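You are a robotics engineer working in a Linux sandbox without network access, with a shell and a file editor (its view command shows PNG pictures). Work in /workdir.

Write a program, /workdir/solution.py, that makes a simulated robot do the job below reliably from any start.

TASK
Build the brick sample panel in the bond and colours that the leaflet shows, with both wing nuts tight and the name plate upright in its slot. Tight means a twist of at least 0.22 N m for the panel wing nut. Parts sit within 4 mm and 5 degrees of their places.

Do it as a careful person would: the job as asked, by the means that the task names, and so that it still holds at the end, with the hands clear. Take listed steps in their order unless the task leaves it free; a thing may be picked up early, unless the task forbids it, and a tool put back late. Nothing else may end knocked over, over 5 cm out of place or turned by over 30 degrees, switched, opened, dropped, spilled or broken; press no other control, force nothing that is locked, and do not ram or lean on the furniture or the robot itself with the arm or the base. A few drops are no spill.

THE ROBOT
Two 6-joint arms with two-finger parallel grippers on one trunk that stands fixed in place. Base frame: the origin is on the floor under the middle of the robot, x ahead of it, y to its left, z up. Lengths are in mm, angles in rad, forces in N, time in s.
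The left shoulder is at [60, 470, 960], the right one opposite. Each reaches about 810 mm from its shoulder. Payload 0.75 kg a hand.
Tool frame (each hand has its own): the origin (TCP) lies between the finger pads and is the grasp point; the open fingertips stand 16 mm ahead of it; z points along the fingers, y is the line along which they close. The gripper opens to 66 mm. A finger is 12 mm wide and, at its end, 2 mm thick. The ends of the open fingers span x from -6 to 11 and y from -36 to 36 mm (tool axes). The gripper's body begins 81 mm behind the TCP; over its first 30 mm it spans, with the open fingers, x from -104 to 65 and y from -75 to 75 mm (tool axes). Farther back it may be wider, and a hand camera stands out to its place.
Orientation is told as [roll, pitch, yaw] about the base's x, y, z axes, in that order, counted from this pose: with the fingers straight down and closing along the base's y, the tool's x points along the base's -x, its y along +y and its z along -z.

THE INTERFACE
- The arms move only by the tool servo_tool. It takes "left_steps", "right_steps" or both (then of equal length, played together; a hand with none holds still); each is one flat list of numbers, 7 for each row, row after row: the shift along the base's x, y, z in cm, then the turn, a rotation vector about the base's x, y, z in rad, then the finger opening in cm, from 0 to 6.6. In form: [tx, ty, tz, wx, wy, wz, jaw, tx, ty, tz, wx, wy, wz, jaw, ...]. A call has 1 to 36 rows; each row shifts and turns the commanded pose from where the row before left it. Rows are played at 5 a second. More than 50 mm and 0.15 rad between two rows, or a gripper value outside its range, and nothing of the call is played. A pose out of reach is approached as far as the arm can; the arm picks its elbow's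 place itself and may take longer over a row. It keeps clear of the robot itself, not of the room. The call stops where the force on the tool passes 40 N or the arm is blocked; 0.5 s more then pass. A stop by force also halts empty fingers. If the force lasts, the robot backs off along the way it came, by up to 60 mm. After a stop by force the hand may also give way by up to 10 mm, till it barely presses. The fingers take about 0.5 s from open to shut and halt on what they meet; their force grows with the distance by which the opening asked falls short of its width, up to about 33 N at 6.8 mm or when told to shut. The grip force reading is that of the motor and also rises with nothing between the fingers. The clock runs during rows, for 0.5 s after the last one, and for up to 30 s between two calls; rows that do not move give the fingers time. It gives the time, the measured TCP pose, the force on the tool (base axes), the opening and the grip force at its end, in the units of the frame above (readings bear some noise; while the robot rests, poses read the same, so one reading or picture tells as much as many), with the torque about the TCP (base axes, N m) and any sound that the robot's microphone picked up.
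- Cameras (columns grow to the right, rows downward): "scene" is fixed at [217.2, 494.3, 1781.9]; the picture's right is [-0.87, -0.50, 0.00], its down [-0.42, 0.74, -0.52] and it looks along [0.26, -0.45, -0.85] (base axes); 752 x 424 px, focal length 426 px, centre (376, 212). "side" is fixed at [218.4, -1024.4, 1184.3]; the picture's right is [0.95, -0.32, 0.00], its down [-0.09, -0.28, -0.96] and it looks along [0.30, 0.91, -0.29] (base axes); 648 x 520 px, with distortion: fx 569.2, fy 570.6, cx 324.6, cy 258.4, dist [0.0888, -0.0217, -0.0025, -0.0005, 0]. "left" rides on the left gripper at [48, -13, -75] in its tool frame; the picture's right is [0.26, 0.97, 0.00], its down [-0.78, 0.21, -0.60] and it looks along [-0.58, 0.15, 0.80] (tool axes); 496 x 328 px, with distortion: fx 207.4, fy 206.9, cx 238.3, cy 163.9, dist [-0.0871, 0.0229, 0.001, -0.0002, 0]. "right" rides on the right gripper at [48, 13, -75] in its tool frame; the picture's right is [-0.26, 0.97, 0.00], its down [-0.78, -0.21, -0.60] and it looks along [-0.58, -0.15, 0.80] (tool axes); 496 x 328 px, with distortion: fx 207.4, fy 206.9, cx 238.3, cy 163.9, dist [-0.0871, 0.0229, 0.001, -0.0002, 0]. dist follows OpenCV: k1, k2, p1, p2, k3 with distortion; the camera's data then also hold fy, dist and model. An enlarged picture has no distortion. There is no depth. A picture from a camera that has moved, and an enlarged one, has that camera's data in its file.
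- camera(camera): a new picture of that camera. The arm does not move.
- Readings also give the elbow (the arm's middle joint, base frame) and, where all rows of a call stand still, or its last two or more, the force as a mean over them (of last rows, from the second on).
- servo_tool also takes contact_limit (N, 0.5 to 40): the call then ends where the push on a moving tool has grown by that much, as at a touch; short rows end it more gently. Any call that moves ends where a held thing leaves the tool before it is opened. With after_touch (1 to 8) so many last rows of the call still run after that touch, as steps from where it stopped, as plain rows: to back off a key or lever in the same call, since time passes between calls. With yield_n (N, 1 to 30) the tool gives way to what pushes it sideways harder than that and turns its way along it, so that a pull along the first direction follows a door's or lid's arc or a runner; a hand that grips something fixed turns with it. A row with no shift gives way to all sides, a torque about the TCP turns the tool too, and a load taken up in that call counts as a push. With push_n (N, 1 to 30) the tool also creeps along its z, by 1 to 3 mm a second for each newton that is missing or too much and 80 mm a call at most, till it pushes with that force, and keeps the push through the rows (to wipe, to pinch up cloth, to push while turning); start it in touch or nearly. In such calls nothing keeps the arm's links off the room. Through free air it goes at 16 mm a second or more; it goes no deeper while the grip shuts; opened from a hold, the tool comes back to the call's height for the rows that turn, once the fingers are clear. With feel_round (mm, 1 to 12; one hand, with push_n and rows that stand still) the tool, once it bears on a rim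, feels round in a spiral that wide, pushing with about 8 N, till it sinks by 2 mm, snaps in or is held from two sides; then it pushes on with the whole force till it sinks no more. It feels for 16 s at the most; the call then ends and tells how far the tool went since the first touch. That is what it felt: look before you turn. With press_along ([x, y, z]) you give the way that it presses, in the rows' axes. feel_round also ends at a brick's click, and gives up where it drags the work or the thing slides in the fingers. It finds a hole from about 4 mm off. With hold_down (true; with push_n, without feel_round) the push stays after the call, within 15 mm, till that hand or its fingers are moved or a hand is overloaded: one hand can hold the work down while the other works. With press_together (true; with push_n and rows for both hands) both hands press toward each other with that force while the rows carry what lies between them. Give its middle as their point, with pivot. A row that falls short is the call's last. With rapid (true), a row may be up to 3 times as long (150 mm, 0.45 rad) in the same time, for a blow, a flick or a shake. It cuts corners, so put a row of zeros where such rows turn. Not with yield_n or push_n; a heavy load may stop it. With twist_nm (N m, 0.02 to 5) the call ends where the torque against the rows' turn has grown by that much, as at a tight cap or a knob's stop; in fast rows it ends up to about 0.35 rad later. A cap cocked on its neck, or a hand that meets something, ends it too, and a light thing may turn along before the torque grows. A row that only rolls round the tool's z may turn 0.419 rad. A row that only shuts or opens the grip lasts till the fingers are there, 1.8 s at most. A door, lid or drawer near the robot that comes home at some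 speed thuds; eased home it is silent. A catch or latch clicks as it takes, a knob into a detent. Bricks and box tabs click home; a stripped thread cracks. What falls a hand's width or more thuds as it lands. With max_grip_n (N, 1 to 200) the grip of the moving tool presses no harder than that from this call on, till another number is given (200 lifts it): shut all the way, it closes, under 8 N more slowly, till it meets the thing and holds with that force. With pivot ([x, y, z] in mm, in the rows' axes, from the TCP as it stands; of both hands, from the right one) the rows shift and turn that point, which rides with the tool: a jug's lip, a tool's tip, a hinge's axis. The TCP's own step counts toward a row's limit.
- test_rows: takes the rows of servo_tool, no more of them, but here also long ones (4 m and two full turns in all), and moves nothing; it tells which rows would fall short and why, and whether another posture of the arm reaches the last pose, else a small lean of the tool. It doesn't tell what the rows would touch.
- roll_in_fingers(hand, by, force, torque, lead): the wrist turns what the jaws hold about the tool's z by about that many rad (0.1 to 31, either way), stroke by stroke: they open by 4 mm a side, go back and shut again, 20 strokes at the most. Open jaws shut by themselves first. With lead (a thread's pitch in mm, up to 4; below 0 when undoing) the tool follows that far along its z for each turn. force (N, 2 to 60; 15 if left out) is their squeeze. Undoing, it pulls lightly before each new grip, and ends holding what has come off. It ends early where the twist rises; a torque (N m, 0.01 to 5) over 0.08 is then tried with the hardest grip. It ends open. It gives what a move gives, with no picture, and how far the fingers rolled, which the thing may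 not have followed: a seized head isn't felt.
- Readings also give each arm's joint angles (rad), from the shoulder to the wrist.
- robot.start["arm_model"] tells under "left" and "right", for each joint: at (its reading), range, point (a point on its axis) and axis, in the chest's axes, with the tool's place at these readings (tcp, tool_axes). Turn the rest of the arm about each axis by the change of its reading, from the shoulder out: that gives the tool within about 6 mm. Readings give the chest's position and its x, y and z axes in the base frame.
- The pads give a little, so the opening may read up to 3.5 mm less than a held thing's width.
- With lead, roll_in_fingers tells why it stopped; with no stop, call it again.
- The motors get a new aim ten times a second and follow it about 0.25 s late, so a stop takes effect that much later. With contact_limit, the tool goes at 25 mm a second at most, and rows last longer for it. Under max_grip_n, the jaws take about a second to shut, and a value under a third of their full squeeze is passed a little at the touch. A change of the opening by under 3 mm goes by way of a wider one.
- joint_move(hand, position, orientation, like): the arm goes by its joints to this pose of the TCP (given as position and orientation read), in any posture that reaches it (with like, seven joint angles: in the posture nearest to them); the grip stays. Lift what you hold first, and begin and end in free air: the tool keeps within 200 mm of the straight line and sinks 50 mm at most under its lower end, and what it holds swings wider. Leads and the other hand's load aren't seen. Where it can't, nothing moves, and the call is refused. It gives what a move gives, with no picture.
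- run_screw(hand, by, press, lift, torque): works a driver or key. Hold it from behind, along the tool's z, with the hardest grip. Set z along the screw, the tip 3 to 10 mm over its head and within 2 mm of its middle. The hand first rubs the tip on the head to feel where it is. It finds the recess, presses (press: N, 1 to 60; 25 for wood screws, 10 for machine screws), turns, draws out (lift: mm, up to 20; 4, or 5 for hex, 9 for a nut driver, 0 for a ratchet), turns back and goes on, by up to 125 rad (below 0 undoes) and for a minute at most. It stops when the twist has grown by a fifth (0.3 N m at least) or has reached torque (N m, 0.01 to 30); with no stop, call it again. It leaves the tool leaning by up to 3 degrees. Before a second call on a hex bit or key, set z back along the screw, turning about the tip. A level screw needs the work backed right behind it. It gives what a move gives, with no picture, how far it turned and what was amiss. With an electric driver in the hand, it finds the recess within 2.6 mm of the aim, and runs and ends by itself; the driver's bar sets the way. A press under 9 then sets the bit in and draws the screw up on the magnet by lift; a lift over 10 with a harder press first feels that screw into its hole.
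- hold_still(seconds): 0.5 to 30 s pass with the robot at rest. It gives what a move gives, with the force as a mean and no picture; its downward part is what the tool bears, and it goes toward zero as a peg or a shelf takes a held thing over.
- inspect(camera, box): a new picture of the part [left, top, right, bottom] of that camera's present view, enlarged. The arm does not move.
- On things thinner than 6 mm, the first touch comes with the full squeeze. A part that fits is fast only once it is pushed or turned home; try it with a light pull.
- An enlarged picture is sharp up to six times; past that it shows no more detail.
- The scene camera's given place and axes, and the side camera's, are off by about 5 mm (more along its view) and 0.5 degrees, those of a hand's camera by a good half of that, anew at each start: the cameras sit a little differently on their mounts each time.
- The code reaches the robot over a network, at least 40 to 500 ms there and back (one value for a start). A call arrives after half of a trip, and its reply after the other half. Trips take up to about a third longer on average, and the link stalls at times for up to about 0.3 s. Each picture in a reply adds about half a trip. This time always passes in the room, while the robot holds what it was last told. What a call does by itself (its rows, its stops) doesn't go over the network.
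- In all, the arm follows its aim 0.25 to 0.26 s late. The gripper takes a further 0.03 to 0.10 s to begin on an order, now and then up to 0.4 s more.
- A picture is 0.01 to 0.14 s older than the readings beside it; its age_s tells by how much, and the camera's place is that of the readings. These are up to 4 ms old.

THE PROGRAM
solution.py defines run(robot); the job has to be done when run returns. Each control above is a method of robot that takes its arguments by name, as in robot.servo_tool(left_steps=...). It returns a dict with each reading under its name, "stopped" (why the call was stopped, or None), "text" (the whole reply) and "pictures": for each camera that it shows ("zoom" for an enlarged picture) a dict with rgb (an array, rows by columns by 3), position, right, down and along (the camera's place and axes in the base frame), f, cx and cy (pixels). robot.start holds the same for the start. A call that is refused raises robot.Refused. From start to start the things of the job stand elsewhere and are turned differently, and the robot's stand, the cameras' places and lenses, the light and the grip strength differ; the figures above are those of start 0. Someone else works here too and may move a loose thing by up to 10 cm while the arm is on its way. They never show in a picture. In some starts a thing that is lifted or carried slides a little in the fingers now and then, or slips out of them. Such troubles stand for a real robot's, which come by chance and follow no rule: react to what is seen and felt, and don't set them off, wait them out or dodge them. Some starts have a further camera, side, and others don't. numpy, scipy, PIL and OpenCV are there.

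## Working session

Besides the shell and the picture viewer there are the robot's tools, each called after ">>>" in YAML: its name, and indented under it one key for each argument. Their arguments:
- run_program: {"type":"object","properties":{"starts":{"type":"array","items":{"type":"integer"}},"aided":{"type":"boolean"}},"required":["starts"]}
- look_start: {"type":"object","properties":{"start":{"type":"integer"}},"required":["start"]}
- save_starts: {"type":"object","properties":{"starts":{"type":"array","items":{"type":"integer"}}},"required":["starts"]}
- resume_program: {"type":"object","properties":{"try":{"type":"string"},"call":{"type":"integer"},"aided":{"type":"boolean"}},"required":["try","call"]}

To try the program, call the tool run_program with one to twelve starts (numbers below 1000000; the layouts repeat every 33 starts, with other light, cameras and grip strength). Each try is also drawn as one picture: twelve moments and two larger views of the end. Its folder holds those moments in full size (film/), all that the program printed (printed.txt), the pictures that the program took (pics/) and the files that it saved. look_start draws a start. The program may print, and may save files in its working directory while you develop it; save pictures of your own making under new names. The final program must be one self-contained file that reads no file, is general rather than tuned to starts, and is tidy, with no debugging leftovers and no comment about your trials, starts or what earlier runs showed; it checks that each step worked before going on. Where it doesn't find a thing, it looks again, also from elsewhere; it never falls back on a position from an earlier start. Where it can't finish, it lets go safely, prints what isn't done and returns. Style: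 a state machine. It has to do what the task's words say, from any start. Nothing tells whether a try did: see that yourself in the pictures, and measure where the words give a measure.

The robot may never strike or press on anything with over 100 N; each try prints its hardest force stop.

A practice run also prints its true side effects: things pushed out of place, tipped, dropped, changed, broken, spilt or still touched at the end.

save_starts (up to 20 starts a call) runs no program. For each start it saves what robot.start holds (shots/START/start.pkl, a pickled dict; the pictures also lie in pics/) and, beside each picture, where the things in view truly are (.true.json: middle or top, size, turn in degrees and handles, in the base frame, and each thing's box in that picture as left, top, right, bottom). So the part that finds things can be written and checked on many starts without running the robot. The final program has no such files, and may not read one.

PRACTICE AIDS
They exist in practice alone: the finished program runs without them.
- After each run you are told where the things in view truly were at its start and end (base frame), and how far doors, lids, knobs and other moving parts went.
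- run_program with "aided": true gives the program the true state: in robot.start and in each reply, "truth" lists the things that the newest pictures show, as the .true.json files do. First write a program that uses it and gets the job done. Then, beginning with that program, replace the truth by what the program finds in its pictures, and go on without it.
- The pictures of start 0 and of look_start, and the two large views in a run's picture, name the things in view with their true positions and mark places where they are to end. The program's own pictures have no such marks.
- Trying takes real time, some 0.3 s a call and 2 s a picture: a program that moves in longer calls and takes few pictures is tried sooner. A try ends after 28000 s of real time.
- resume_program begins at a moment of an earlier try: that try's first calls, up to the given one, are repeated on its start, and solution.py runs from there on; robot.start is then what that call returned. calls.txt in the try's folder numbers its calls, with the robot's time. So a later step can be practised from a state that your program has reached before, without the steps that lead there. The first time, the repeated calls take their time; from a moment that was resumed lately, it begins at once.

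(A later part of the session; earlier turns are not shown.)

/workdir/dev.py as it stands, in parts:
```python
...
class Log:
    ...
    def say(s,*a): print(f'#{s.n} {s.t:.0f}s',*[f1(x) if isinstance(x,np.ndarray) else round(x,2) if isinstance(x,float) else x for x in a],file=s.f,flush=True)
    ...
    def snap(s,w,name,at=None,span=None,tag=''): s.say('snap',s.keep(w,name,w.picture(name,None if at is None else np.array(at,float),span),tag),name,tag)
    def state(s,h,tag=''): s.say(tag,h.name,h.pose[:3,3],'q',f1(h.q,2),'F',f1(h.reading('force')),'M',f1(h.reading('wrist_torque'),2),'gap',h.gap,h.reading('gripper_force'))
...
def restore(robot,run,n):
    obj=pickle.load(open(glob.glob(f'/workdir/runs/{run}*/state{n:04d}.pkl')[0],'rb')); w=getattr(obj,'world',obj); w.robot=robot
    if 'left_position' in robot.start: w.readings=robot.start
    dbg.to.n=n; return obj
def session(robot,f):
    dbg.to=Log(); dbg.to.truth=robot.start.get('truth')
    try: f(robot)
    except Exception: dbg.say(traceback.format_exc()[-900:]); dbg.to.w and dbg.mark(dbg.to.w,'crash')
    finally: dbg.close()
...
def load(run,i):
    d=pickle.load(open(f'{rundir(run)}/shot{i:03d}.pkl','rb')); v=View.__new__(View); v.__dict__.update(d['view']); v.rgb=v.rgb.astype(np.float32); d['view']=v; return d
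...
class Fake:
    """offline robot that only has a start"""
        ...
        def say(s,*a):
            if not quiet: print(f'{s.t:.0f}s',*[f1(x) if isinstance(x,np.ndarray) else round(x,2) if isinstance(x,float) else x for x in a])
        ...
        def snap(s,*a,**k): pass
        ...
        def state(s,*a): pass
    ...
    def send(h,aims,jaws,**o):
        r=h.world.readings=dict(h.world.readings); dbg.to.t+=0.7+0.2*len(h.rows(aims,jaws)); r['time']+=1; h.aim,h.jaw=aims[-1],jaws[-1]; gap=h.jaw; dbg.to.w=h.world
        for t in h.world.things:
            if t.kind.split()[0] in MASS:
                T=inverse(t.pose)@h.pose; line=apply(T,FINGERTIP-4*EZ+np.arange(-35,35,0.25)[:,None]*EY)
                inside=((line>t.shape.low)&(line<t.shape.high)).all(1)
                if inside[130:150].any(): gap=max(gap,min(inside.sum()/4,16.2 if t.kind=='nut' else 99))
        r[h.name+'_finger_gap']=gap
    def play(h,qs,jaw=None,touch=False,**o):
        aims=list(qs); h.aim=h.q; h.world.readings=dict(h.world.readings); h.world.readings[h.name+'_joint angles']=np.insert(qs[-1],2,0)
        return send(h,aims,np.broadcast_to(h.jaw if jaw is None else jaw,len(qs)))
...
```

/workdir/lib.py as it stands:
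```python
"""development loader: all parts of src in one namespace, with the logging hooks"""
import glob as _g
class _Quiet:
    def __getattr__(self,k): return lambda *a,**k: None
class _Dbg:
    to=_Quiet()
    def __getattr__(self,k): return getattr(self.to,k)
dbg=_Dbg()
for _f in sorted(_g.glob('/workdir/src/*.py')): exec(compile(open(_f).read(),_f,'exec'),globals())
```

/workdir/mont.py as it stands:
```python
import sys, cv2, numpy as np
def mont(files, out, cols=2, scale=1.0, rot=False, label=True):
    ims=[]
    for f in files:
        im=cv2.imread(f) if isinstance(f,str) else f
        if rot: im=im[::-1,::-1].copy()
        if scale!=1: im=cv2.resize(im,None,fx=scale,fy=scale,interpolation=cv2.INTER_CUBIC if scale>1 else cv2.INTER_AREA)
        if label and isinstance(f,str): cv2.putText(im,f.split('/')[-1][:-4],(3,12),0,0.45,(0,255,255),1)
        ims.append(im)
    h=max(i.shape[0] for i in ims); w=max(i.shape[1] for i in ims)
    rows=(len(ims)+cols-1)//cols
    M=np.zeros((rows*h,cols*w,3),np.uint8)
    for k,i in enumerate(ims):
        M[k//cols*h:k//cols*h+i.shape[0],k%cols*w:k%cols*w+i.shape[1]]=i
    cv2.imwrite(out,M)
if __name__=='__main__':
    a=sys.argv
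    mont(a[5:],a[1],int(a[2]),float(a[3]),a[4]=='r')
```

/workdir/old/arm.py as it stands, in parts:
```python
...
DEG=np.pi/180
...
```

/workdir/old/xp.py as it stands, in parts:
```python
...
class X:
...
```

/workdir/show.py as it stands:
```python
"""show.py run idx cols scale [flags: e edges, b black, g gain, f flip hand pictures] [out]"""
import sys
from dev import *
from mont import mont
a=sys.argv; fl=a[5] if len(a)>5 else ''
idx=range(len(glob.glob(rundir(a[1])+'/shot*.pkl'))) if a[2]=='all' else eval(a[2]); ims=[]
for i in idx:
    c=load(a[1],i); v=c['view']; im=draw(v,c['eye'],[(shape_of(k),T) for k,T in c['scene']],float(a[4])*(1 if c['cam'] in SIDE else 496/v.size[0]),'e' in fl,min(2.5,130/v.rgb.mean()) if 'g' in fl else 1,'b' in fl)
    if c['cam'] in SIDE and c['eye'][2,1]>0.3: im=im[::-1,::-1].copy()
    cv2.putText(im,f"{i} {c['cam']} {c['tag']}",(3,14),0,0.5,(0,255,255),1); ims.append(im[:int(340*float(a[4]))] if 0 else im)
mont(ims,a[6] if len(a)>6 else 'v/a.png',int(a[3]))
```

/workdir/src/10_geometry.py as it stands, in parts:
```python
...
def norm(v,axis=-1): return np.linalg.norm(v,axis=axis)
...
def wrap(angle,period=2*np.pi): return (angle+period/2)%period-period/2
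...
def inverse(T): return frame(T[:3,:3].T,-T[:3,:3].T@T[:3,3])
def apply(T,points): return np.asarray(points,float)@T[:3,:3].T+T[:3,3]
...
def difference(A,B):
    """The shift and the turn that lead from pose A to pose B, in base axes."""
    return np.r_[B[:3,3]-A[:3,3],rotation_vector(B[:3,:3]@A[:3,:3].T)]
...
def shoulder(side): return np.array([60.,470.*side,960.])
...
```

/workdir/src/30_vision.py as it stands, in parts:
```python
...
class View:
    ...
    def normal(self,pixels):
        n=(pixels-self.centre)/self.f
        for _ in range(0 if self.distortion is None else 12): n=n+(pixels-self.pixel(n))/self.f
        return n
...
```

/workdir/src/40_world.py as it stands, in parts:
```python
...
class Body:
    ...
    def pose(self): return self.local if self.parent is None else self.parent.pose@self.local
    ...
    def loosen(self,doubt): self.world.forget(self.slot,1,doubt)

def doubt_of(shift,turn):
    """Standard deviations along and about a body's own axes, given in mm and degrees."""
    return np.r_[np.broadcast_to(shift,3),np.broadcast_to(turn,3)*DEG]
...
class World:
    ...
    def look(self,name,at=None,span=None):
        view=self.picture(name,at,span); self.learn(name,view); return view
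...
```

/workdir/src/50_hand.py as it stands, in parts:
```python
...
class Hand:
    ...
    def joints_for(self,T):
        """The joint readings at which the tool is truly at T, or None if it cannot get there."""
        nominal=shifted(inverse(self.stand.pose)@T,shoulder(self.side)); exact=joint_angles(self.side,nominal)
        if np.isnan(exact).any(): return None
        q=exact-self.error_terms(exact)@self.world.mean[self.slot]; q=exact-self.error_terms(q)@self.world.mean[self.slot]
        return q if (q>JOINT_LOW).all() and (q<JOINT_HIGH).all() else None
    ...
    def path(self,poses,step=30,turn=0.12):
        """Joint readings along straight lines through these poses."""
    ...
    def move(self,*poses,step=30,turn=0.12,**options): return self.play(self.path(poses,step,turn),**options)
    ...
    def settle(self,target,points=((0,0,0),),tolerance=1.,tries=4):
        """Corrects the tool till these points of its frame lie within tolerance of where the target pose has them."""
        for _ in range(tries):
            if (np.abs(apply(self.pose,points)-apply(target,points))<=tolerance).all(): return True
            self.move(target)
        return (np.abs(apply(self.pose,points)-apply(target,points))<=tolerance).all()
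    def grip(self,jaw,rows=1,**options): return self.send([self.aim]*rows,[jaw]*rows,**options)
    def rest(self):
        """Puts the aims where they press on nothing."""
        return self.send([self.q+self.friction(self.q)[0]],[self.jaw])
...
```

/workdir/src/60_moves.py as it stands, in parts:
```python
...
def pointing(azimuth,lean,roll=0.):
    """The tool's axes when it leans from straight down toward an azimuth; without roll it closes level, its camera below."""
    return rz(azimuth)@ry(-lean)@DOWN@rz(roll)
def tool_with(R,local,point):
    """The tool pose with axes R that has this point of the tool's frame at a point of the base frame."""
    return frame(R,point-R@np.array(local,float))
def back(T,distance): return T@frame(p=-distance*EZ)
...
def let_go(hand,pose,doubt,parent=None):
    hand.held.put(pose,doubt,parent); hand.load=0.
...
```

>>> resume_program:
  try: "030_start0"
  call: 134
  aided: true

```text
start 0: the program ran to its end; ended at 328 s after 157 calls; force stops 0; side effects: none; picture: runs/034_start0/film.png
truly, at the start (base frame, mm): brick slip middle [410.0, 321.0, 768.0], turned -96.0 degrees; brick slip middle [454.0, -444.0, 768.0], turned -91.0 degrees; joint rail middle [402.0, -55.0, 746.0], turned -94.0 degrees; half brick slip middle [565.0, 264.0, 768.0], turned -80.0 degrees; brick slip middle [391.0, -412.0, 768.0], turned -91.0 degrees; half brick slip middle [745.0, 181.0, 768.0], turned -124.0 degrees; joint rail middle [460.0, -60.0, 746.0], turned -90.0 degrees; brick slip middle [509.0, 304.0, 768.0], turned -94.0 degrees; brick slip middle [508.0, -458.0, 768.0], turned -85.0 degrees; joint rail middle [508.0, -60.0, 746.0], turned -90.0 degrees; half brick slip middle [566.0, -327.0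, 768.0], turned -87.0 degrees; brick slip middle [461.0, 323.0, 768.0], turned -93.0 degrees; half brick slip middle [626.0, -386.0, 768.0], turned -85.0 degrees; joint rail middle [568.0, -29.0, 746.0], turned -91.0 degrees; name plate middle [690.0, 275.0, 768.0], turned -90.0 degrees; panel wing nut middle [590.0, -514.0, 751.0], turned -119.0 degrees
truly, at the end (base frame, mm): brick slip middle [410.0, 321.0, 768.0], turned -96.0 degrees; brick slip middle [454.0, -444.0, 768.0], turned -91.0 degrees; joint rail middle [670.0, -61.0, 814.0], turned -90.0 degrees; half brick slip middle [670.0, 94.0, 845.0], turned -90.0 degrees; brick slip middle [391.0, -412.0, 768.0], turned -91.0 degrees; half brick slip middle [745.0, 181.0, 768.0], turned -124.0 degrees; joint rail middle [460.0, -60.0, 746.0], turned -90.0 degrees; brick slip middle [671.0, 43.0, 782.0], turned -90.0 degrees; brick slip middle [670.0, -163.0, 782.0], turned -90.0 degrees; joint rail middle [508.0, -60.0, 746.0], turned -90.0 degrees; half brick slip middle [566.0, -327.0, 768.0], turned -87.0 degrees; brick slip middle [461.0, 323.0, 768.0], turned -93.0 degrees; half brick slip middle [626.0, -386.0, 768.0], turned -85.0 degrees; joint rail middle [568.0, -29.0, 746.0], turned -91.0 degrees; name plate middle [690.0, 275.0, 768.0], turned -90.0 degrees; panel wing nut middle [590.0, -514.0, 751.0], turned -119.0 degrees
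```

```bash
cd /workdir; ./lg "look" 1 190
```

```text
/workdir/runs/034_start0
#135 0s start tilt 0 piv -9.0 z -0.5 y 94.0 gap 34.2 tip [-39.2 5.8 72.7] F [8 -6 -1]
#139 185s   tipped tilt 43 piv -8.9 z -0.7 y 94.0 gap 23.8 tip [-11.9 -0.3 33.6] F [5 -5 -3]
#142 188s   regripped tilt 37 piv -8.8 z -0.8 y 94.0 gap 19.4 tip [-10.0 -0.8 41.5] F [7 -6 -0]
#148 193s A -12 landed tilt 32 piv -10.4 z -0.5 y 94.0 gap 19.4 tip [-9.0 -1.0 42.5] F [12 -8 -3]
#150 196s   raised tilt 0 piv -9.0 z -0.5 y 94.0 gap 28.5 tip [-14.2 0.7 47.3] F [7 -5 -1]
#152 197s   ==>  tilt 0 piv -9.0 z -0.5 y 94.0 gap 34.3 tip [-31.5 5.8 64.2] F [9 -6 -0]
#157 203s   tipped tilt 46 piv -6.4 z 0.0 y 93.0 gap 23.9 tip [-10.3 0.4 35.2] F [8 -7 -3]
#160 206s   regripped tilt 38 piv -9.3 z -0.6 y 94.0 gap 19.5 tip [-9.3 0.7 41.6] F [4 -2 -1]
#166 211s B -12 landed tilt 33 piv -9.9 z -0.3 y 94.0 gap 19.5 tip [-9.4 0.9 41.1] F [12 -8 -2]
#168 213s   open tilt 36 piv -8.3 z 0.1 y 94.0 gap 23.6 tip [-10.8 0.6 41.7] F [-4 3 0]
#170 215s   raised tilt 0 piv -9.0 z -0.5 y 94.0 gap 28.5 tip [-12.8 1.6 44.9] F [10 -8 -1]
#172 217s   ==>  tilt 0 piv -9.0 z -0.5 y 94.0 gap 33.6 tip [-29.8 5.8 63.9] F [8 -6 -1]
#177 223s   tipped tilt 46 piv -7.4 z 0.0 y 94.0 gap 23.6 tip [-11.6 1.1 33.0] F [6 -4 -3]
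#180 225s   regripped tilt 37 piv -9.8 z 0.2 y 94.0 gap 19.5 tip [-9.8 0.4 40.6] F [0 -0 2]
#186 231s B -10 landed tilt 33 piv -7.9 z -0.3 y 94.0 gap 19.5 tip [-8.8 0.6 41.0] F [11 -8 -3]
#188 233s   open tilt 32 piv -9.4 z -0.5 y 94.0 gap 23.5 tip [-8.5 -0.3 40.6] F [-8 6 -0]
#190 235s   raised tilt 0 piv -9.0 z -0.5 y 94.0 gap 28.6 tip [-14.6 1.3 45.5] F [6 -5 -2]
#192 236s   ==>  tilt 0 piv -9.0 z -0.5 y 94.0 gap 33.7 tip [-32.1 6.8 62.6] F [8 -7 -2]
#197 242s   tipped tilt 43 piv -7.9 z -0.7 y 93.0 gap 23.8 tip [-10.5 -0.0 34.7] F [8 -6 -3]
#200 245s   regripped tilt 37 piv -9.8 z -0.8 y 94.0 gap 19.7 tip [-8.3 -0.4 41.4] F [8 -6 0]
#206 250s A -10 landed tilt 33 piv -6.9 z -0.3 y 94.0 gap 19.7 tip [-9.8 0.3 41.3] F [11 -8 -3]
#208 252s   raised tilt 0 piv -9.0 z -0.5 y 94.0 gap 28.1 tip [-13.9 -1.6 47.0] F [11 -8 -1]
#210 254s   ==>  tilt 0 piv -9.0 z -0.5 y 94.0 gap 33.5 tip [-31.4 2.4 66.3] F [9 -6 -1]
#214 259s   tipped tilt 42 piv -8.4 z -0.9 y 94.0 gap 23.8 tip [-10.4 0.2 34.2] F [10 -7 -2]
#217 261s   regripped tilt 36 piv -9.3 z 0.1 y 94.0 gap 19.5 tip [-9.4 0.1 40.7] F [8 -7 1]
#223 267s C -12 landed tilt 33 piv -9.9 z -0.3 y 94.0 gap 19.5 tip [-9.3 1.7 40.6] F [13 -10 -3]
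#225 268s   rest tilt 33 piv -9.9 z -0.3 y 94.0 gap 19.5 tip [-9.1 1.8 40.5] F [5 -4 -2]
#227 269s   open tilt 38 piv -8.3 z -0.6 y 94.0 gap 24.5 tip [-10.6 0.9 41.5] F [-1 -0 -1]
#229 271s   raised tilt 0 piv -10.0 z -0.5 y 94.0 gap 28.9 tip [-12.4 1.6 45.8] F [9 -7 -1]
#231 272s   ==>  tilt 0 piv -10.0 z -0.5 y 94.0 gap 33.4 tip [-29.3 7.3 64.1] F [8 -6 -1]
#236 278s   tipped tilt 44 piv -8.4 z -0.4 y 93.0 gap 24.3 tip [-11.7 0.6 35.3] F [8 -8 -2]
#239 281s   regripped tilt 38 piv -9.3 z -0.6 y 94.0 gap 19.3 tip [-9.9 0.5 42.0] F [10 -8 0]
#245 286s C -10 landed tilt 33 piv -6.9 z -0.3 y 94.0 gap 19.3 tip [-9.9 -0.6 43.0] F [10 -9 -2]
#247 287s   rest tilt 33 piv -7.9 z -0.3 y 93.0 gap 19.3 tip [-10.7 -0.5 42.1] F [4 -4 -1]
#249 288s   open tilt 35 piv -7.8 z -0.1 y 93.0 gap 24.7 tip [-11.0 -0.6 43.3] F [5 -4 -0]
#251 290s   raised tilt 0 piv -10.0 z -0.5 y 94.0 gap 28.6 tip [-13.7 -1.3 45.6] F [5 -5 -1]
#253 292s   ==>  tilt 0 piv -10.0 z -0.5 y 94.0 gap 33.8 tip [-30.6 3.5 64.0] F [9 -6 -0]
#257 297s   tipped tilt 42 piv -8.4 z 0.1 y 93.0 gap 23.8 tip [-10.8 -1.1 35.0] F [7 -7 -4]
#260 299s   regripped tilt 37 piv -9.8 z -0.8 y 94.0 gap 19.4 tip [-9.8 -0.2 40.8] F [10 -7 0]
#266 304s B -12 landed tilt 33 piv -8.9 z -0.3 y 94.0 gap 19.4 tip [-9.4 1.1 41.1] F [11 -7 -2]
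#268 306s   open tilt 33 piv -8.9 z -0.3 y 94.0 gap 24.4 tip [-9.6 -0.7 41.7] F [-9 6 -0]
#270 308s   raised tilt 0 piv -10.0 z -0.5 y 94.0 gap 28.5 tip [-13.8 1.1 44.7] F [3 -1 -1]
#272 310s   ==>  tilt 0 piv -10.0 z -0.5 y 94.0 gap 33.6 tip [-30.3 6.0 62.4] F [10 -7 -1]
#276 315s   tipped tilt 44 piv -8.4 z -0.4 y 93.0 gap 24.5 tip [-10.8 -0.5 35.0] F [9 -6 -2]
#279 317s   regripped tilt 37 piv -9.8 z -0.8 y 94.0 gap 19.4 tip [-9.3 -0.4 41.4] F [3 -3 1]
#285 322s B -10 landed tilt 33 piv -7.9 z -0.3 y 94.0 gap 19.4 tip [-11.1 -1.0 41.0] F [12 -8 -2]
#287 324s   open tilt 34 piv -9.4 z -0.2 y 94.0 gap 24.6 tip [-9.3 -2.0 41.8] F [-8 6 -1]
#289 326s   raised tilt 0 piv -10.0 z -0.5 y 94.0 gap 28.7 tip [-13.2 -1.7 44.3] F [10 -7 0]
#291 328s   ==>  tilt 0 piv -10.0 z -0.5 y 94.0 gap 33.4 tip [-30.5 2.9 62.4] F [9 -7 0]
```

```bash
cd /workdir; cat > t4.py <<'E'
from dev import *
print([ (n,[(t['centre'][:2],t['yaw']) for t in Fake(n).truth if 'nut' in t['name']][:1]) for n in range(20)])
from matplotlib_free import *
E
python3 t4.py 2>/dev/null; cat > fork.py <<'E'
from dev import *
outline=np.array([[7.8,4.6],[20,13.7],[20,20],[17,23],[11,23],[6.3,12]])
P=np.vstack([np.linspace(a,b,int(norm(b-a)/0.8)+2) for a,b in zip(outline,np.roll(outline,-1,0))])
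W=np.array([[x,k*r,z] for r,z in P for x in(-1.95,1.95) for k in(-1,1)])
ang=np.arange(0,180,2.)
WS=np.array([W@rz(-a*DEG).T for a in ang],np.float32)   # clockwise
a=np.arange(0,360,10)*DEG
FIX=np.vstack([np.column_stack([r*np.cos(a),r*np.sin(a),0*a+z]) for r,z in((8.1,11.5),(8.1,8),(8.1,5),(4,14),(11,3.5),(13.5,3.5))])
def inside(X,g):
    z=X[...,2]; t=np.clip((16-z)/36,0,2); y=np.abs(X[...,1])-g/2
    return (z<16)&(y>0)&(y<1.5+17*t)&(X[...,0]>-1.8-6.2*t)&(X[...,0]<9+6*t)
def table(lean,g,c):
    hit=[];bad=False
    for roll in np.arange(0,360,6)*DEG:
        T=tool_with(pointing(0,lean,roll),16*EZ,np.array(c)); Ti=inverse(T).astype(np.float32)
        hit.append(inside(WS@Ti[:3,:3].T+Ti[:3,3],g).any(1)); bad|=inside(apply(Ti,FIX),g).any()
    return np.array(hit),bad
def sim(lean,g,c,show=False):
    hit,bad=table(lean,g,c); n=len(ang)
    if bad or hit.all(1).any(): return 0
    k=int(np.nonzero(~hit[0])[0][0]); tot=[]; worst=0
    for i in range(1,121):
        h=hit[i%60]
        if h[k%n]:
            f=next(j for j in range(n) if not h[(k+j)%n]); b=next(j for j in range(n) if not h[(k-j)%n])
            if b<f or f>12: return 0
            k+=f
        tot.append(k)
    if show: print('\n'.join(''.join('#' if v else '.' for v in r) for r in hit[::2]))
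    return float((tot[-1]-tot[59])*2>=350)
if __name__=='__main__':
  rnd=np.random.default_rng(0); E=rnd.normal(0,1.3,(24,3))
  for lean in (22,30,38,45):
    res=[]
    for g,z0,x0,y0 in itertools.product((20,23,26),(12,14,16,18,20),(-2,0,2,4),(0,)):
        if sim(lean*DEG,g,[x0,y0,z0]):
            s=sum(sim(lean*DEG,g,np.array([x0,y0,z0])+e) for e in E[:8])
            if s>=6: s+=sum(sim(lean*DEG,g,np.array([x0,y0,z0])+e) for e in E[8:])
            res.append((s,g,z0,x0,y0))
    print(lean,sorted(res)[::-1][:6],flush=True)
E
time python3 fork.py
```

```text
[(0, [([590.0, -514.0], -119.0)]), (1, [([644.0, -506.0], -119.0)]), (2, [([608.0, -483.0], -102.0)]), (3, [([575.0, -474.0], -126.0)]), (4, [([654.0, -494.0], -116.0)]), (5, [([547.0, -470.0], -108.0)]), (6, [([523.0, -464.0], -116.0)]), (7, [([529.0, -422.0], -97.0)]), (8, [([586.0, -452.0], -51.0)]), (9, [([614.0, -434.0], -105.0)]), (10, [([626.0, -446.0], -96.0)]), (11, [([579.0, -468.0], -95.0)]), (12, [([530.0, -429.0], -105.0)]), (13, [([516.0, -442.0], -100.0)]), (14, [([525.0, -432.0], -66.0)]), (15, [([559.0, -440.0], -121.0)]), (16, [([559.0, -457.0], -93.0)]), (17, [([628.0, -522.0], -67.0)]), (18, [([591.0, -456.0], -113.0)]), (19, [([575.0, -421.0], -123.0)])]
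22 [(24.0, 26, 18, 4, 0), (23.0, 26, 20, 4, 0), (23.0, 23, 20, 4, 0), (23.0, 23, 18, 4, 0), (23.0, 20, 18, 4, 0), (22.0, 26, 16, 2, 0)]
30 [(21.0, 26, 20, 4, 0), (20.0, 23, 20, 4, 0), (18.0, 20, 20, 4, 0), (18.0, 20, 20, 2, 0), (5.0, 26, 20, 2, 0), (5.0, 26, 14, 0, 0)]
38 [(5.0, 20, 20, 2, 0), (3.0, 26, 14, 2, 0)]
45 [(0, 26, 16, 2, 0)]
real	2m34.886s
user	1m56.714s
sys	0m36.684s
```

```bash
cd /workdir; cat > fork.py <<'E'
import os; os.environ['OMP_NUM_THREADS']=os.environ['OPENBLAS_NUM_THREADS']='1'
import sys
from dev import *
outline=np.array([[7.8,4.6],[20,13.7],[20,20],[17,23],[11,23],[6.3,12]])
P=np.vstack([np.linspace(a,b,int(norm(b-a)/1.3)+2)[:-1] for a,b in zip(outline,np.roll(outline,-1,0))])
W=np.array([[x,k*r,z] for r,z in P for x in(-1.95,1.95) for k in(-1,1)])
ang=np.arange(0,180,5.); n=len(ang)
WS=np.array([W@rz(-a*DEG).T for a in ang],np.float32).reshape(-1,3)
a=np.arange(0,360,15)*DEG
FIX=np.vstack([np.column_stack([r*np.cos(a),r*np.sin(a),0*a+z]) for r,z in((7.6,11),(7.6,7),(3.5,13.5),(11,3))]).astype(np.float32)
ALL=np.vstack([WS,FIX]).T.copy(); rolls=np.arange(0,360,12)*DEG; m=len(rolls)
def sim(lean,p,e,show=False):
    g0,gc,gs,x0,y0,z0=p; hit=[]; bad=[]
    for roll in rolls:
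        g=max(0,g0+gc*np.cos(2*roll)+gs*np.sin(2*roll)); R=pointing(0,lean,roll).astype(np.float32); c=(np.array([x0,y0,z0])+e).astype(np.float32)
        X=R.T@ALL-(R.T@c)[:,None]; t=-X[2]; y=np.abs(X[1])-np.float32(g/2)
        I=(t>0)&(y>0)&(y<1.5+0.47*t)&(X[0]>-1.8-0.17*t)&(X[0]<9+0.17*t)
        hit.append(I[:len(WS)].reshape(n,-1).any(1)); bad.append(I[len(WS):].any())
    hit=np.array(hit)
    if show: print('\n'.join(''.join('#' if v else '.' for v in r)+' B'*int(b) for r,b in zip(hit,bad)))
    if any(bad) or hit.all(1).any(): return 0
    k=int(np.nonzero(~hit[0])[0][0]); tot=[]; jam=0
    for i in range(1,2*m+1):
        h=hit[i%m]
        if h[k%n]:
            f=next(j for j in range(n) if not h[(k+j)%n]); b=next(j for j in range(n) if not h[(k-j)%n])
            if b<f or f>8: jam+=i>m
            k+=f if f<=b else -b
        tot.append(k)
    return max(0,(tot[-1]-tot[m-1])*5/360)*0.6**jam
if __name__=='__main__':
  rnd=np.random.default_rng(0); mod=int(sys.argv[1])
  for lean in eval(sys.argv[2]):
    mu=np.array([22,4*mod,0,2,0,19.]); sd=np.array([5,5*mod,4*mod,4,2.5,3])
    for it in range(9):
        E=rnd.normal(0,1.5,(5,3)); E=np.vstack([E,-E]); C=mu+sd*rnd.standard_normal((50,6)); s=np.array([np.mean([sim(lean*DEG,c,e) for e in E]) for c in C])
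        el=C[np.argsort(-s)[:10]]; mu=el.mean(0); sd=0.7*el.std(0)+0.3*sd
    E=rnd.normal(0,1.5,(100,3)); print(lean,mod,mu,sd,np.mean([sim(lean*DEG,mu,e) for e in E]),flush=True)
E
(time python3 fork.py 1 "(25,31,42)" > f1.txt) 2>&1 | grep real & python3 fork.py 0 "(25,31,42)"; wait; cat f1.txt
```

```text
25 0 [31.6   0.    0.    2.1   1.51 14.72] [1.78 0.   0.   0.6  0.76 1.15] 1.0
31 0 [30.88  0.    0.    6.4   0.14 22.87] [0.93 0.   0.   0.68 0.74 0.48] 0.9718000000000001
42 0 [32.58  0.    0.    3.02  0.82 22.22] [1.45 0.   0.   0.5  0.96 0.95] 0.9037999999999999
real	1m41.439s
25 1 [31.54 -0.69  0.62  2.7   2.01 16.28] [1.73 1.25 1.17 0.56 0.8  1.2 ] 1.0
31 1 [30.92 -2.47  0.61  6.06  0.51 22.54] [1.08 2.94 2.42 0.48 0.79 0.59] 0.9666
42 1 [30.41  0.13 -1.16  3.41 -0.25 23.51] [1.14 0.6  0.99 0.53 0.73 0.25] 0.8686000000000001
```

```bash
cd /workdir; python3 - <<'E'
from fork import *
E=np.random.default_rng(1).normal(0,1.5,(60,3))
for lean in (22,26,31,36,42):
    print(lean,[(x0,z0,round(np.mean([sim(lean*DEG,[31.5,0,0,x0,1,z0],e) for e in E]),2).item()) for x0,z0 in ((2,15),(2.5,17),(2.5,19),(3,21),(3,23),(5,21))])
E
tail -12 runs/013*/log.txt | cut -c1-200
cat > solution.py <<'E'
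import sys; sys.path.insert(0,'/workdir')
from dev import *
def run(robot): session(robot,test)
def test(robot):
    w=restore(robot,'013',74); L,R=w.hands['left'],w.hands['right']; h=R
    for a in (L,R): a.lag=np.tile([0.,1.,1.,1.],(6,1)); a.lag_cov=np.tile(np.diag([0.002,0.2,0.3,0.2])**2,(6,1,1))
    nut=h.held; p=nut.pose; let_go(h,p,doubt_of(1,(1,1,10)),w.base); h.rest(); h.grip(40); h.move(back(h.pose,35))
    def rep(tag):
        nut.loosen(doubt_of((0.1,0.1,1),(0.1,0.1,1))); dbg.snap(w,'right',nut.pose[:3,3]+12*EZ,70,tag); dbg.say(tag,[(t['centre'],t['yaw'],t['tilt']) for t in dbg.truth if 'nut' in t['name']]); dbg.state(h)
    rep('released')
    d=p[:3,3]-shoulder(h.side); az=np.arctan2(d[1],d[0]); lean=30*DEG; foot=apply(w.base.pose,[0,-ROD_Y,0]); z=p[2,3]
    def at(roll,up=0): return back(tool_with(pointing(az,lean,roll),TIP_Z*EZ,np.r_[foot[:2],z]+rz(az)@[2.5,1,17.5]),up)
    q=h.joints_for(at(0)); dbg.say(q,h.joints_for(at(0.3)))
    for stroke in range(4):
        t=[t for t in dbg.truth if 'nut' in t['name']][0]; z=t['centre'][2]-11.5; wing=t['yaw']*DEG
        roll=wrap(az-wing,np.pi); rolls=[r for r in roll+np.pi*np.arange(-2,3) if h.joints_for(at(r)) is not None]
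        roll=min(rolls,key=lambda r:-h.joints_for(at(r))[5]); dbg.say('roll',roll,h.joints_for(at(roll)))
        q=h.joints_for(at(roll,22)); h.play(list(np.linspace(h.q,q,int(np.abs(q-h.q).max()/0.14)+2)[1:]),31.5); h.settle(at(roll,22),tries=2); w.look('right'); h.move(at(roll),step=8); h.settle(at(roll),tries=2); h.rest()
        dbg.say('miss',difference(at(roll),h.pose)[:3]); rep('in'); a0=h.aim.copy(); q0=h.q
        for part in range(2):
            aim=h.aim.copy(); span=(a0[5]+2.9)/2; h.send([aim-[0,0,0,0,0,span*k/20] for k in range(1,21)],[31.5]*20); dbg.say('rolled',span/DEG,(h.q-q0)*1000); rep('spun')
        h.move(back(h.pose,22)); rep('out')
E
python3 - <<'E'
from dev import *
w=pickle.load(open(glob.glob('runs/013*/state0074.pkl')[0],'rb')); w=getattr(w,'world',w); h=w.hands['right']
for r in (0,0.3): print(h.joints_for(tool_with(pointing(0.42,30*DEG,r),TIP_Z*EZ,np.array([620,-218,1030.]))))
E
```

```text
22 [(2, 15, 1.0), (2.5, 17, 1.0), (2.5, 19, 0.99), (3, 21, 0.99), (3, 23, 0.87), (5, 21, 1.0)]
26 [(2, 15, 1.0), (2.5, 17, 0.99), (2.5, 19, 0.99), (3, 21, 1.0), (3, 23, 0.9), (5, 21, 0.98)]
31 [(2, 15, 0.97), (2.5, 17, 0.99), (2.5, 19, 0.99), (3, 21, 1.0), (3, 23, 0.91), (5, 21, 0.93)]
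36 [(2, 15, 0.86), (2.5, 17, 0.96), (2.5, 19, 0.97), (3, 21, 0.96), (3, 23, 0.94), (5, 21, 0.8)]
42 [(2, 15, 0.44), (2.5, 17, 0.74), (2.5, 19, 0.94), (3, 21, 0.87), (3, 23, 0.92), (5, 21, 0.47)]
#71 113s  nut est [620.3 -218.1 1025.3] yaw -77.9 tilt 0.8 | true [620 -218 1025] -78.0 0
#72 116s turn -0.4 right [613.3 -215.0 1034.3] q [0.62 0.61 0.96 -0.71 1.18 1.21] F [-3.1 -4.3 -0.6] M [0.22 -0.10 0.09] gap 14.7 32.3
#72 116s   nut [0.4 1.1 -5.6]
#73 116s snap 4 left turn -0.4
#73 116s  nut est [620.2 -217.6 1025.3] yaw -111.7 tilt 1.0 | true [620 -218 1024] 68.0 0
#74 117s ease right [613.1 -215.7 1034.6] q [0.62 0.62 0.94 -0.70 1.21 1.20] F [-5.2 -4.2 -4.4] M [0.16 -0.20 0.12] gap 14.7 32.8
#74 117s   nut [0.0 0.1 -5.3]
#74 117s MARK  real 26s
#75 119s pull right [612.2 -215.8 1036.3] q [0.62 0.62 0.93 -0.68 1.22 1.18] F [4.4 -0.5 -17.7] M [0.09 -0.20 0.13] gap 14.7 33.0
#75 119s   nut [-1.2 0.2 -3.9]
#76 119s snap 5 left pull
#76 119s  nut est [618.9 -218.5 1027.0] yaw -112.0 tilt 1.7 | true [620 -219 1024] 68.0 0
[0.41 0.55 0.91 0.03 1.17 0.04]
[0.41 0.55 0.91 0.03 1.17 0.34]
```

```bash
cd /workdir; sed -i 's/\[2.5,1,17.5\]/[2.5,1,19.5]/; s/key=lambda r:-h.joints_for/key=lambda r:h.joints_for/; s/span=(a0\[5\]+2.9)\/2; h.send(\[aim-\[/span=(2.9-a0[5])\/2; h.send([aim+[/' solution.py
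```

```text
(no output)
```

>>> resume_program:
  try: "013_start2"
  call: 74
  aided: true

```text
start 2: the program ran to its end; ended at 220 s after 55 calls; force stops 0; side effects: none; picture: runs/035_start2/film.png
truly, at the start (base frame, mm): brick slip middle [352.0, 398.0, 768.0], turned -87.0 degrees; brick slip middle [416.0, -374.0, 768.0], turned -92.0 degrees; joint rail middle [338.0, 28.0, 746.0], turned -91.0 degrees; half brick slip middle [525.0, 315.0, 768.0], turned -90.0 degrees; brick slip middle [338.0, -399.0, 768.0], turned -90.0 degrees; half brick slip middle [686.0, 216.0, 768.0], turned -94.0 degrees; joint rail middle [419.0, -7.0, 746.0], turned -91.0 degrees; brick slip middle [481.0, 333.0, 768.0], turned -91.0 degrees; brick slip middle [477.0, -387.0, 768.0], turned -93.0 degrees; joint rail middle [464.0, -10.0, 746.0], turned -90.0 degrees; half brick slip middle [538.0, -305.0, 768.0], turned -96.0 degrees; brick slip middle [443.0, 384.0, 768.0], turned -91.0 degrees; half brick slip middle [600.0, -342.0, 768.0], turned -78.0 degrees; joint rail middle [536.0, 22.0, 746.0], turned -88.0 degrees; name plate middle [640.0, 325.0, 768.0], turned -90.0 degrees; panel wing nut middle [608.0, -483.0, 751.0], turned -102.0 degrees
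truly, at the end (base frame, mm): brick slip middle [352.0, 398.0, 768.0], turned -87.0 degrees; brick slip middle [416.0, -374.0, 768.0], turned -92.0 degrees; joint rail middle [338.0, 28.0, 746.0], turned -91.0 degrees; half brick slip middle [525.0, 315.0, 768.0], turned -90.0 degrees; brick slip middle [338.0, -399.0, 768.0], turned -90.0 degrees; half brick slip middle [686.0, 216.0, 768.0], turned -94.0 degrees; joint rail middle [419.0, -7.0, 746.0], turned -91.0 degrees; brick slip middle [481.0, 333.0, 768.0], turned -91.0 degrees; brick slip middle [477.0, -387.0, 768.0], turned -93.0 degrees; joint rail middle [464.0, -10.0, 746.0], turned -90.0 degrees; half brick slip middle [538.0, -305.0, 768.0], turned -96.0 degrees; brick slip middle [443.0, 384.0, 768.0], turned -91.0 degrees; half brick slip middle [600.0, -342.0, 768.0], turned -78.0 degrees; joint rail middle [536.0, 22.0, 746.0], turned -88.0 degrees; name plate middle [640.0, 325.0, 768.0], turned -90.0 degrees; panel wing nut middle [620.0, -218.0, 1024.0], turned 67.0 degrees
```

```bash
cd /workdir; ./lg "look|snap" 1 190
```

```text
/workdir/runs/035_start2
#78 121s released [([620.0, -218.0, 1024.0], 158.0, 0)]
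#78 121s  right [588.8 -204.7 1059.8] q [0.67 0.56 0.96 -0.71 1.26 1.20] F [7.5 5.8 1.3] M [0.14 -0.04 0.06] gap 39.9 0.1
#78 121s [0.4 0.6 0.9 0.0 1.2 0.0] [0.4 0.6 0.9 0.0 1.2 0.3]
#78 121s roll 3.95 [0.4 0.6 0.9 0.0 1.2 -2.3]
#83 132s miss [0.8 0.4 1.1]
#84 132s in [([620.0, -218.0, 1024.0], 158.0, 0)]
#84 132s  right [615.2 -219.2 1046.9] q [0.41 0.57 0.88 0.02 1.17 -2.29] F [1.4 0.2 0.0] M [0.04 -0.03 0.02] gap 31.7 0.1
#85 137s rolled 148.71 [-20.0 0.0 -4.0 -5.0 14.0 2581.0]
#86 137s spun [([620.0, -218.0, 1024.0], 128.0, 0)]
#86 137s  right [618.9 -232.3 1047.1] q [0.39 0.57 0.88 0.02 1.19 0.29] F [-3.0 -3.3 -1.4] M [-0.10 -0.11 0.03] gap 31.4 0.1
#87 142s rolled 148.71 [1.0 0.0 -2.0 2.0 9.0 5192.0]
#88 142s spun [([620.0, -219.0, 1024.0], 94.0, 0)]
#88 142s  right [613.7 -219.2 1046.8] q [0.41 0.57 0.88 0.03 1.18 2.90] F [2.6 1.4 2.1] M [-0.04 0.10 0.02] gap 32.0 0.2
#90 144s out [([620.0, -219.0, 1024.0], 94.0, 0)]
#90 144s  right [603.3 -223.9 1065.3] q [0.41 0.52 0.89 0.03 1.21 2.90] F [7.4 3.7 1.7] M [0.06 -0.06 0.01] gap 31.9 0.0
#90 144s roll 5.07 [0.4 0.6 0.9 0.0 1.2 -1.2]
#94 154s miss [-1.8 -0.6 -1.3]
#95 154s in [([620.0, -219.0, 1024.0], 94.0, 0)]
#95 154s  right [612.6 -220.2 1044.6] q [0.41 0.57 0.88 0.03 1.19 -1.17] F [-2.4 -1.0 -1.3] M [0.08 -0.08 0.04] gap 31.9 0.1
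#96 160s rolled 116.67 [-14.0 0.0 -1.0 -2.0 -2.0 2025.0]
#97 160s spun [([620.0, -218.0, 1024.0], 57.0, 0)]
#97 160s  right [616.8 -228.4 1045.2] q [0.40 0.57 0.88 0.03 1.19 0.85] F [-0.8 -2.3 -2.4] M [-0.05 -0.12 0.01] gap 32.3 0.6
#98 165s rolled 116.67 [-18.0 0.0 4.0 -7.0 -6.0 4065.0]
#99 165s spun [([620.0, -218.0, 1024.0], 122.0, 0)]
#99 165s  right [618.1 -231.4 1043.6] q [0.40 0.57 0.89 0.02 1.18 2.89] F [1.3 -2.0 -0.2] M [-0.04 0.14 -0.01] gap 31.4 0.1
#101 166s out [([620.0, -218.0, 1024.0], 122.0, 0)]
#101 166s  right [608.0 -235.1 1063.5] q [0.40 0.52 0.89 0.02 1.22 2.90] F [7.4 3.2 2.0] M [0.00 -0.13 0.01] gap 31.9 0.1
#101 166s roll 4.58 [0.4 0.6 0.9 0.0 1.2 -1.7]
#108 181s miss [0.1 0.0 -0.1]
#109 181s in [([620.0, -218.0, 1024.0], 122.0, 0)]
#109 181s  right [614.5 -219.6 1045.8] q [0.41 0.57 0.88 0.02 1.18 -1.67] F [-3.7 -1.3 -1.4] M [0.10 -0.13 0.01] gap 31.9 0.0
#110 186s rolled 130.75 [-10.0 0.0 0.0 0.0 -1.0 2272.0]
#111 186s spun [([620.0, -218.0, 1024.0], 61.0, 0)]
#111 186s  right [617.2 -225.3 1045.9] q [0.41 0.57 0.88 0.02 1.18 0.61] F [-0.7 -2.1 -0.3] M [0.01 -0.18 0.08] gap 32.2 0.2
#112 192s rolled 130.75 [-61.0 0.0 16.0 -21.0 -7.0 4566.0]
#113 192s spun [([620.0, -218.0, 1024.0], 129.0, 0)]
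#113 192s  right [629.2 -258.1 1040.2] q [0.35 0.57 0.89 0.00 1.18 2.90] F [1.0 -6.8 -1.8] M [-0.18 0.05 -0.04] gap 31.1 0.1
#115 193s out [([620.0, -218.0, 1024.0], 129.0, 0)]
#115 193s  right [619.1 -261.3 1059.8] q [0.35 0.53 0.90 0.01 1.21 2.90] F [7.2 3.3 2.6] M [0.00 -0.16 0.03] gap 32.0 0.0
#115 193s roll 4.45 [0.4 0.6 0.9 0.0 1.2 -1.8]
#122 208s miss [-0.4 0.0 -0.6]
#123 208s in [([620.0, -218.0, 1024.0], 129.0, 0)]
#123 208s  right [614.0 -219.6 1045.3] q [0.41 0.57 0.87 0.02 1.19 -1.78] F [-3.3 -0.1 -0.8] M [0.01 -0.09 -0.03] gap 32.0 0.1
#124 213s rolled 134.27 [-14.0 -2.0 -1.0 0.0 5.0 2333.0]
#125 213s spun [([620.0, -218.0, 1024.0], 70.0, 0)]
#125 213s  right [616.7 -227.9 1046.4] q [0.40 0.57 0.87 0.02 1.19 0.55] F [-3.8 -3.2 -1.5] M [0.05 -0.08 0.04] gap 32.1 0.6
#126 218s rolled 134.27 [0.0 -2.0 7.0 6.0 -5.0 4682.0]
#127 218s spun [([620.0, -218.0, 1024.0], 67.0, 0)]
#127 218s  right [613.4 -218.9 1044.2] q [0.41 0.57 0.88 0.03 1.18 2.90] F [-2.5 -1.2 -1.7] M [0.09 -0.08 -0.04] gap 32.0 0.0
#129 220s out [([620.0, -218.0, 1024.0], 67.0, 0)]
#129 220s  right [603.0 -222.1 1060.1] q [0.41 0.53 0.89 0.04 1.22 2.90] F [7.3 4.1 2.0] M [0.03 -0.12 0.00] gap 32.0 0.1
```

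```bash
cd /workdir; grep -c . runs/035*/log.txt; grep -E "snap" runs/035*/log.txt | awk '{printf "%s:%s ",$4,$6}'; python3 show.py - "[0,2,3,4,5,7,8,9,10,12,13,14,15,20]" 7 0.55 g; cat runs/035*/printed.txt | head; ls runs/035*
```

```text
72
0:released 2:in 3:spun 4:spun 5:out 7:in 8:spun 9:spun 10:out 12:in 13:spun 14:spun 15:out 17:in 18:spun 19:spun 20:out calls.txt
film
film.png
log.txt
pics
printed.txt
rec.pkl
shot000.pkl
shot001.pkl
shot002.pkl
shot003.pkl
shot004.pkl
shot005.pkl
shot006.pkl
shot007.pkl
shot008.pkl
shot009.pkl
shot010.pkl
shot011.pkl
shot012.pkl
shot013.pkl
shot014.pkl
shot015.pkl
shot016.pkl
shot017.pkl
shot018.pkl
shot019.pkl
shot020.pkl
solution.py
```

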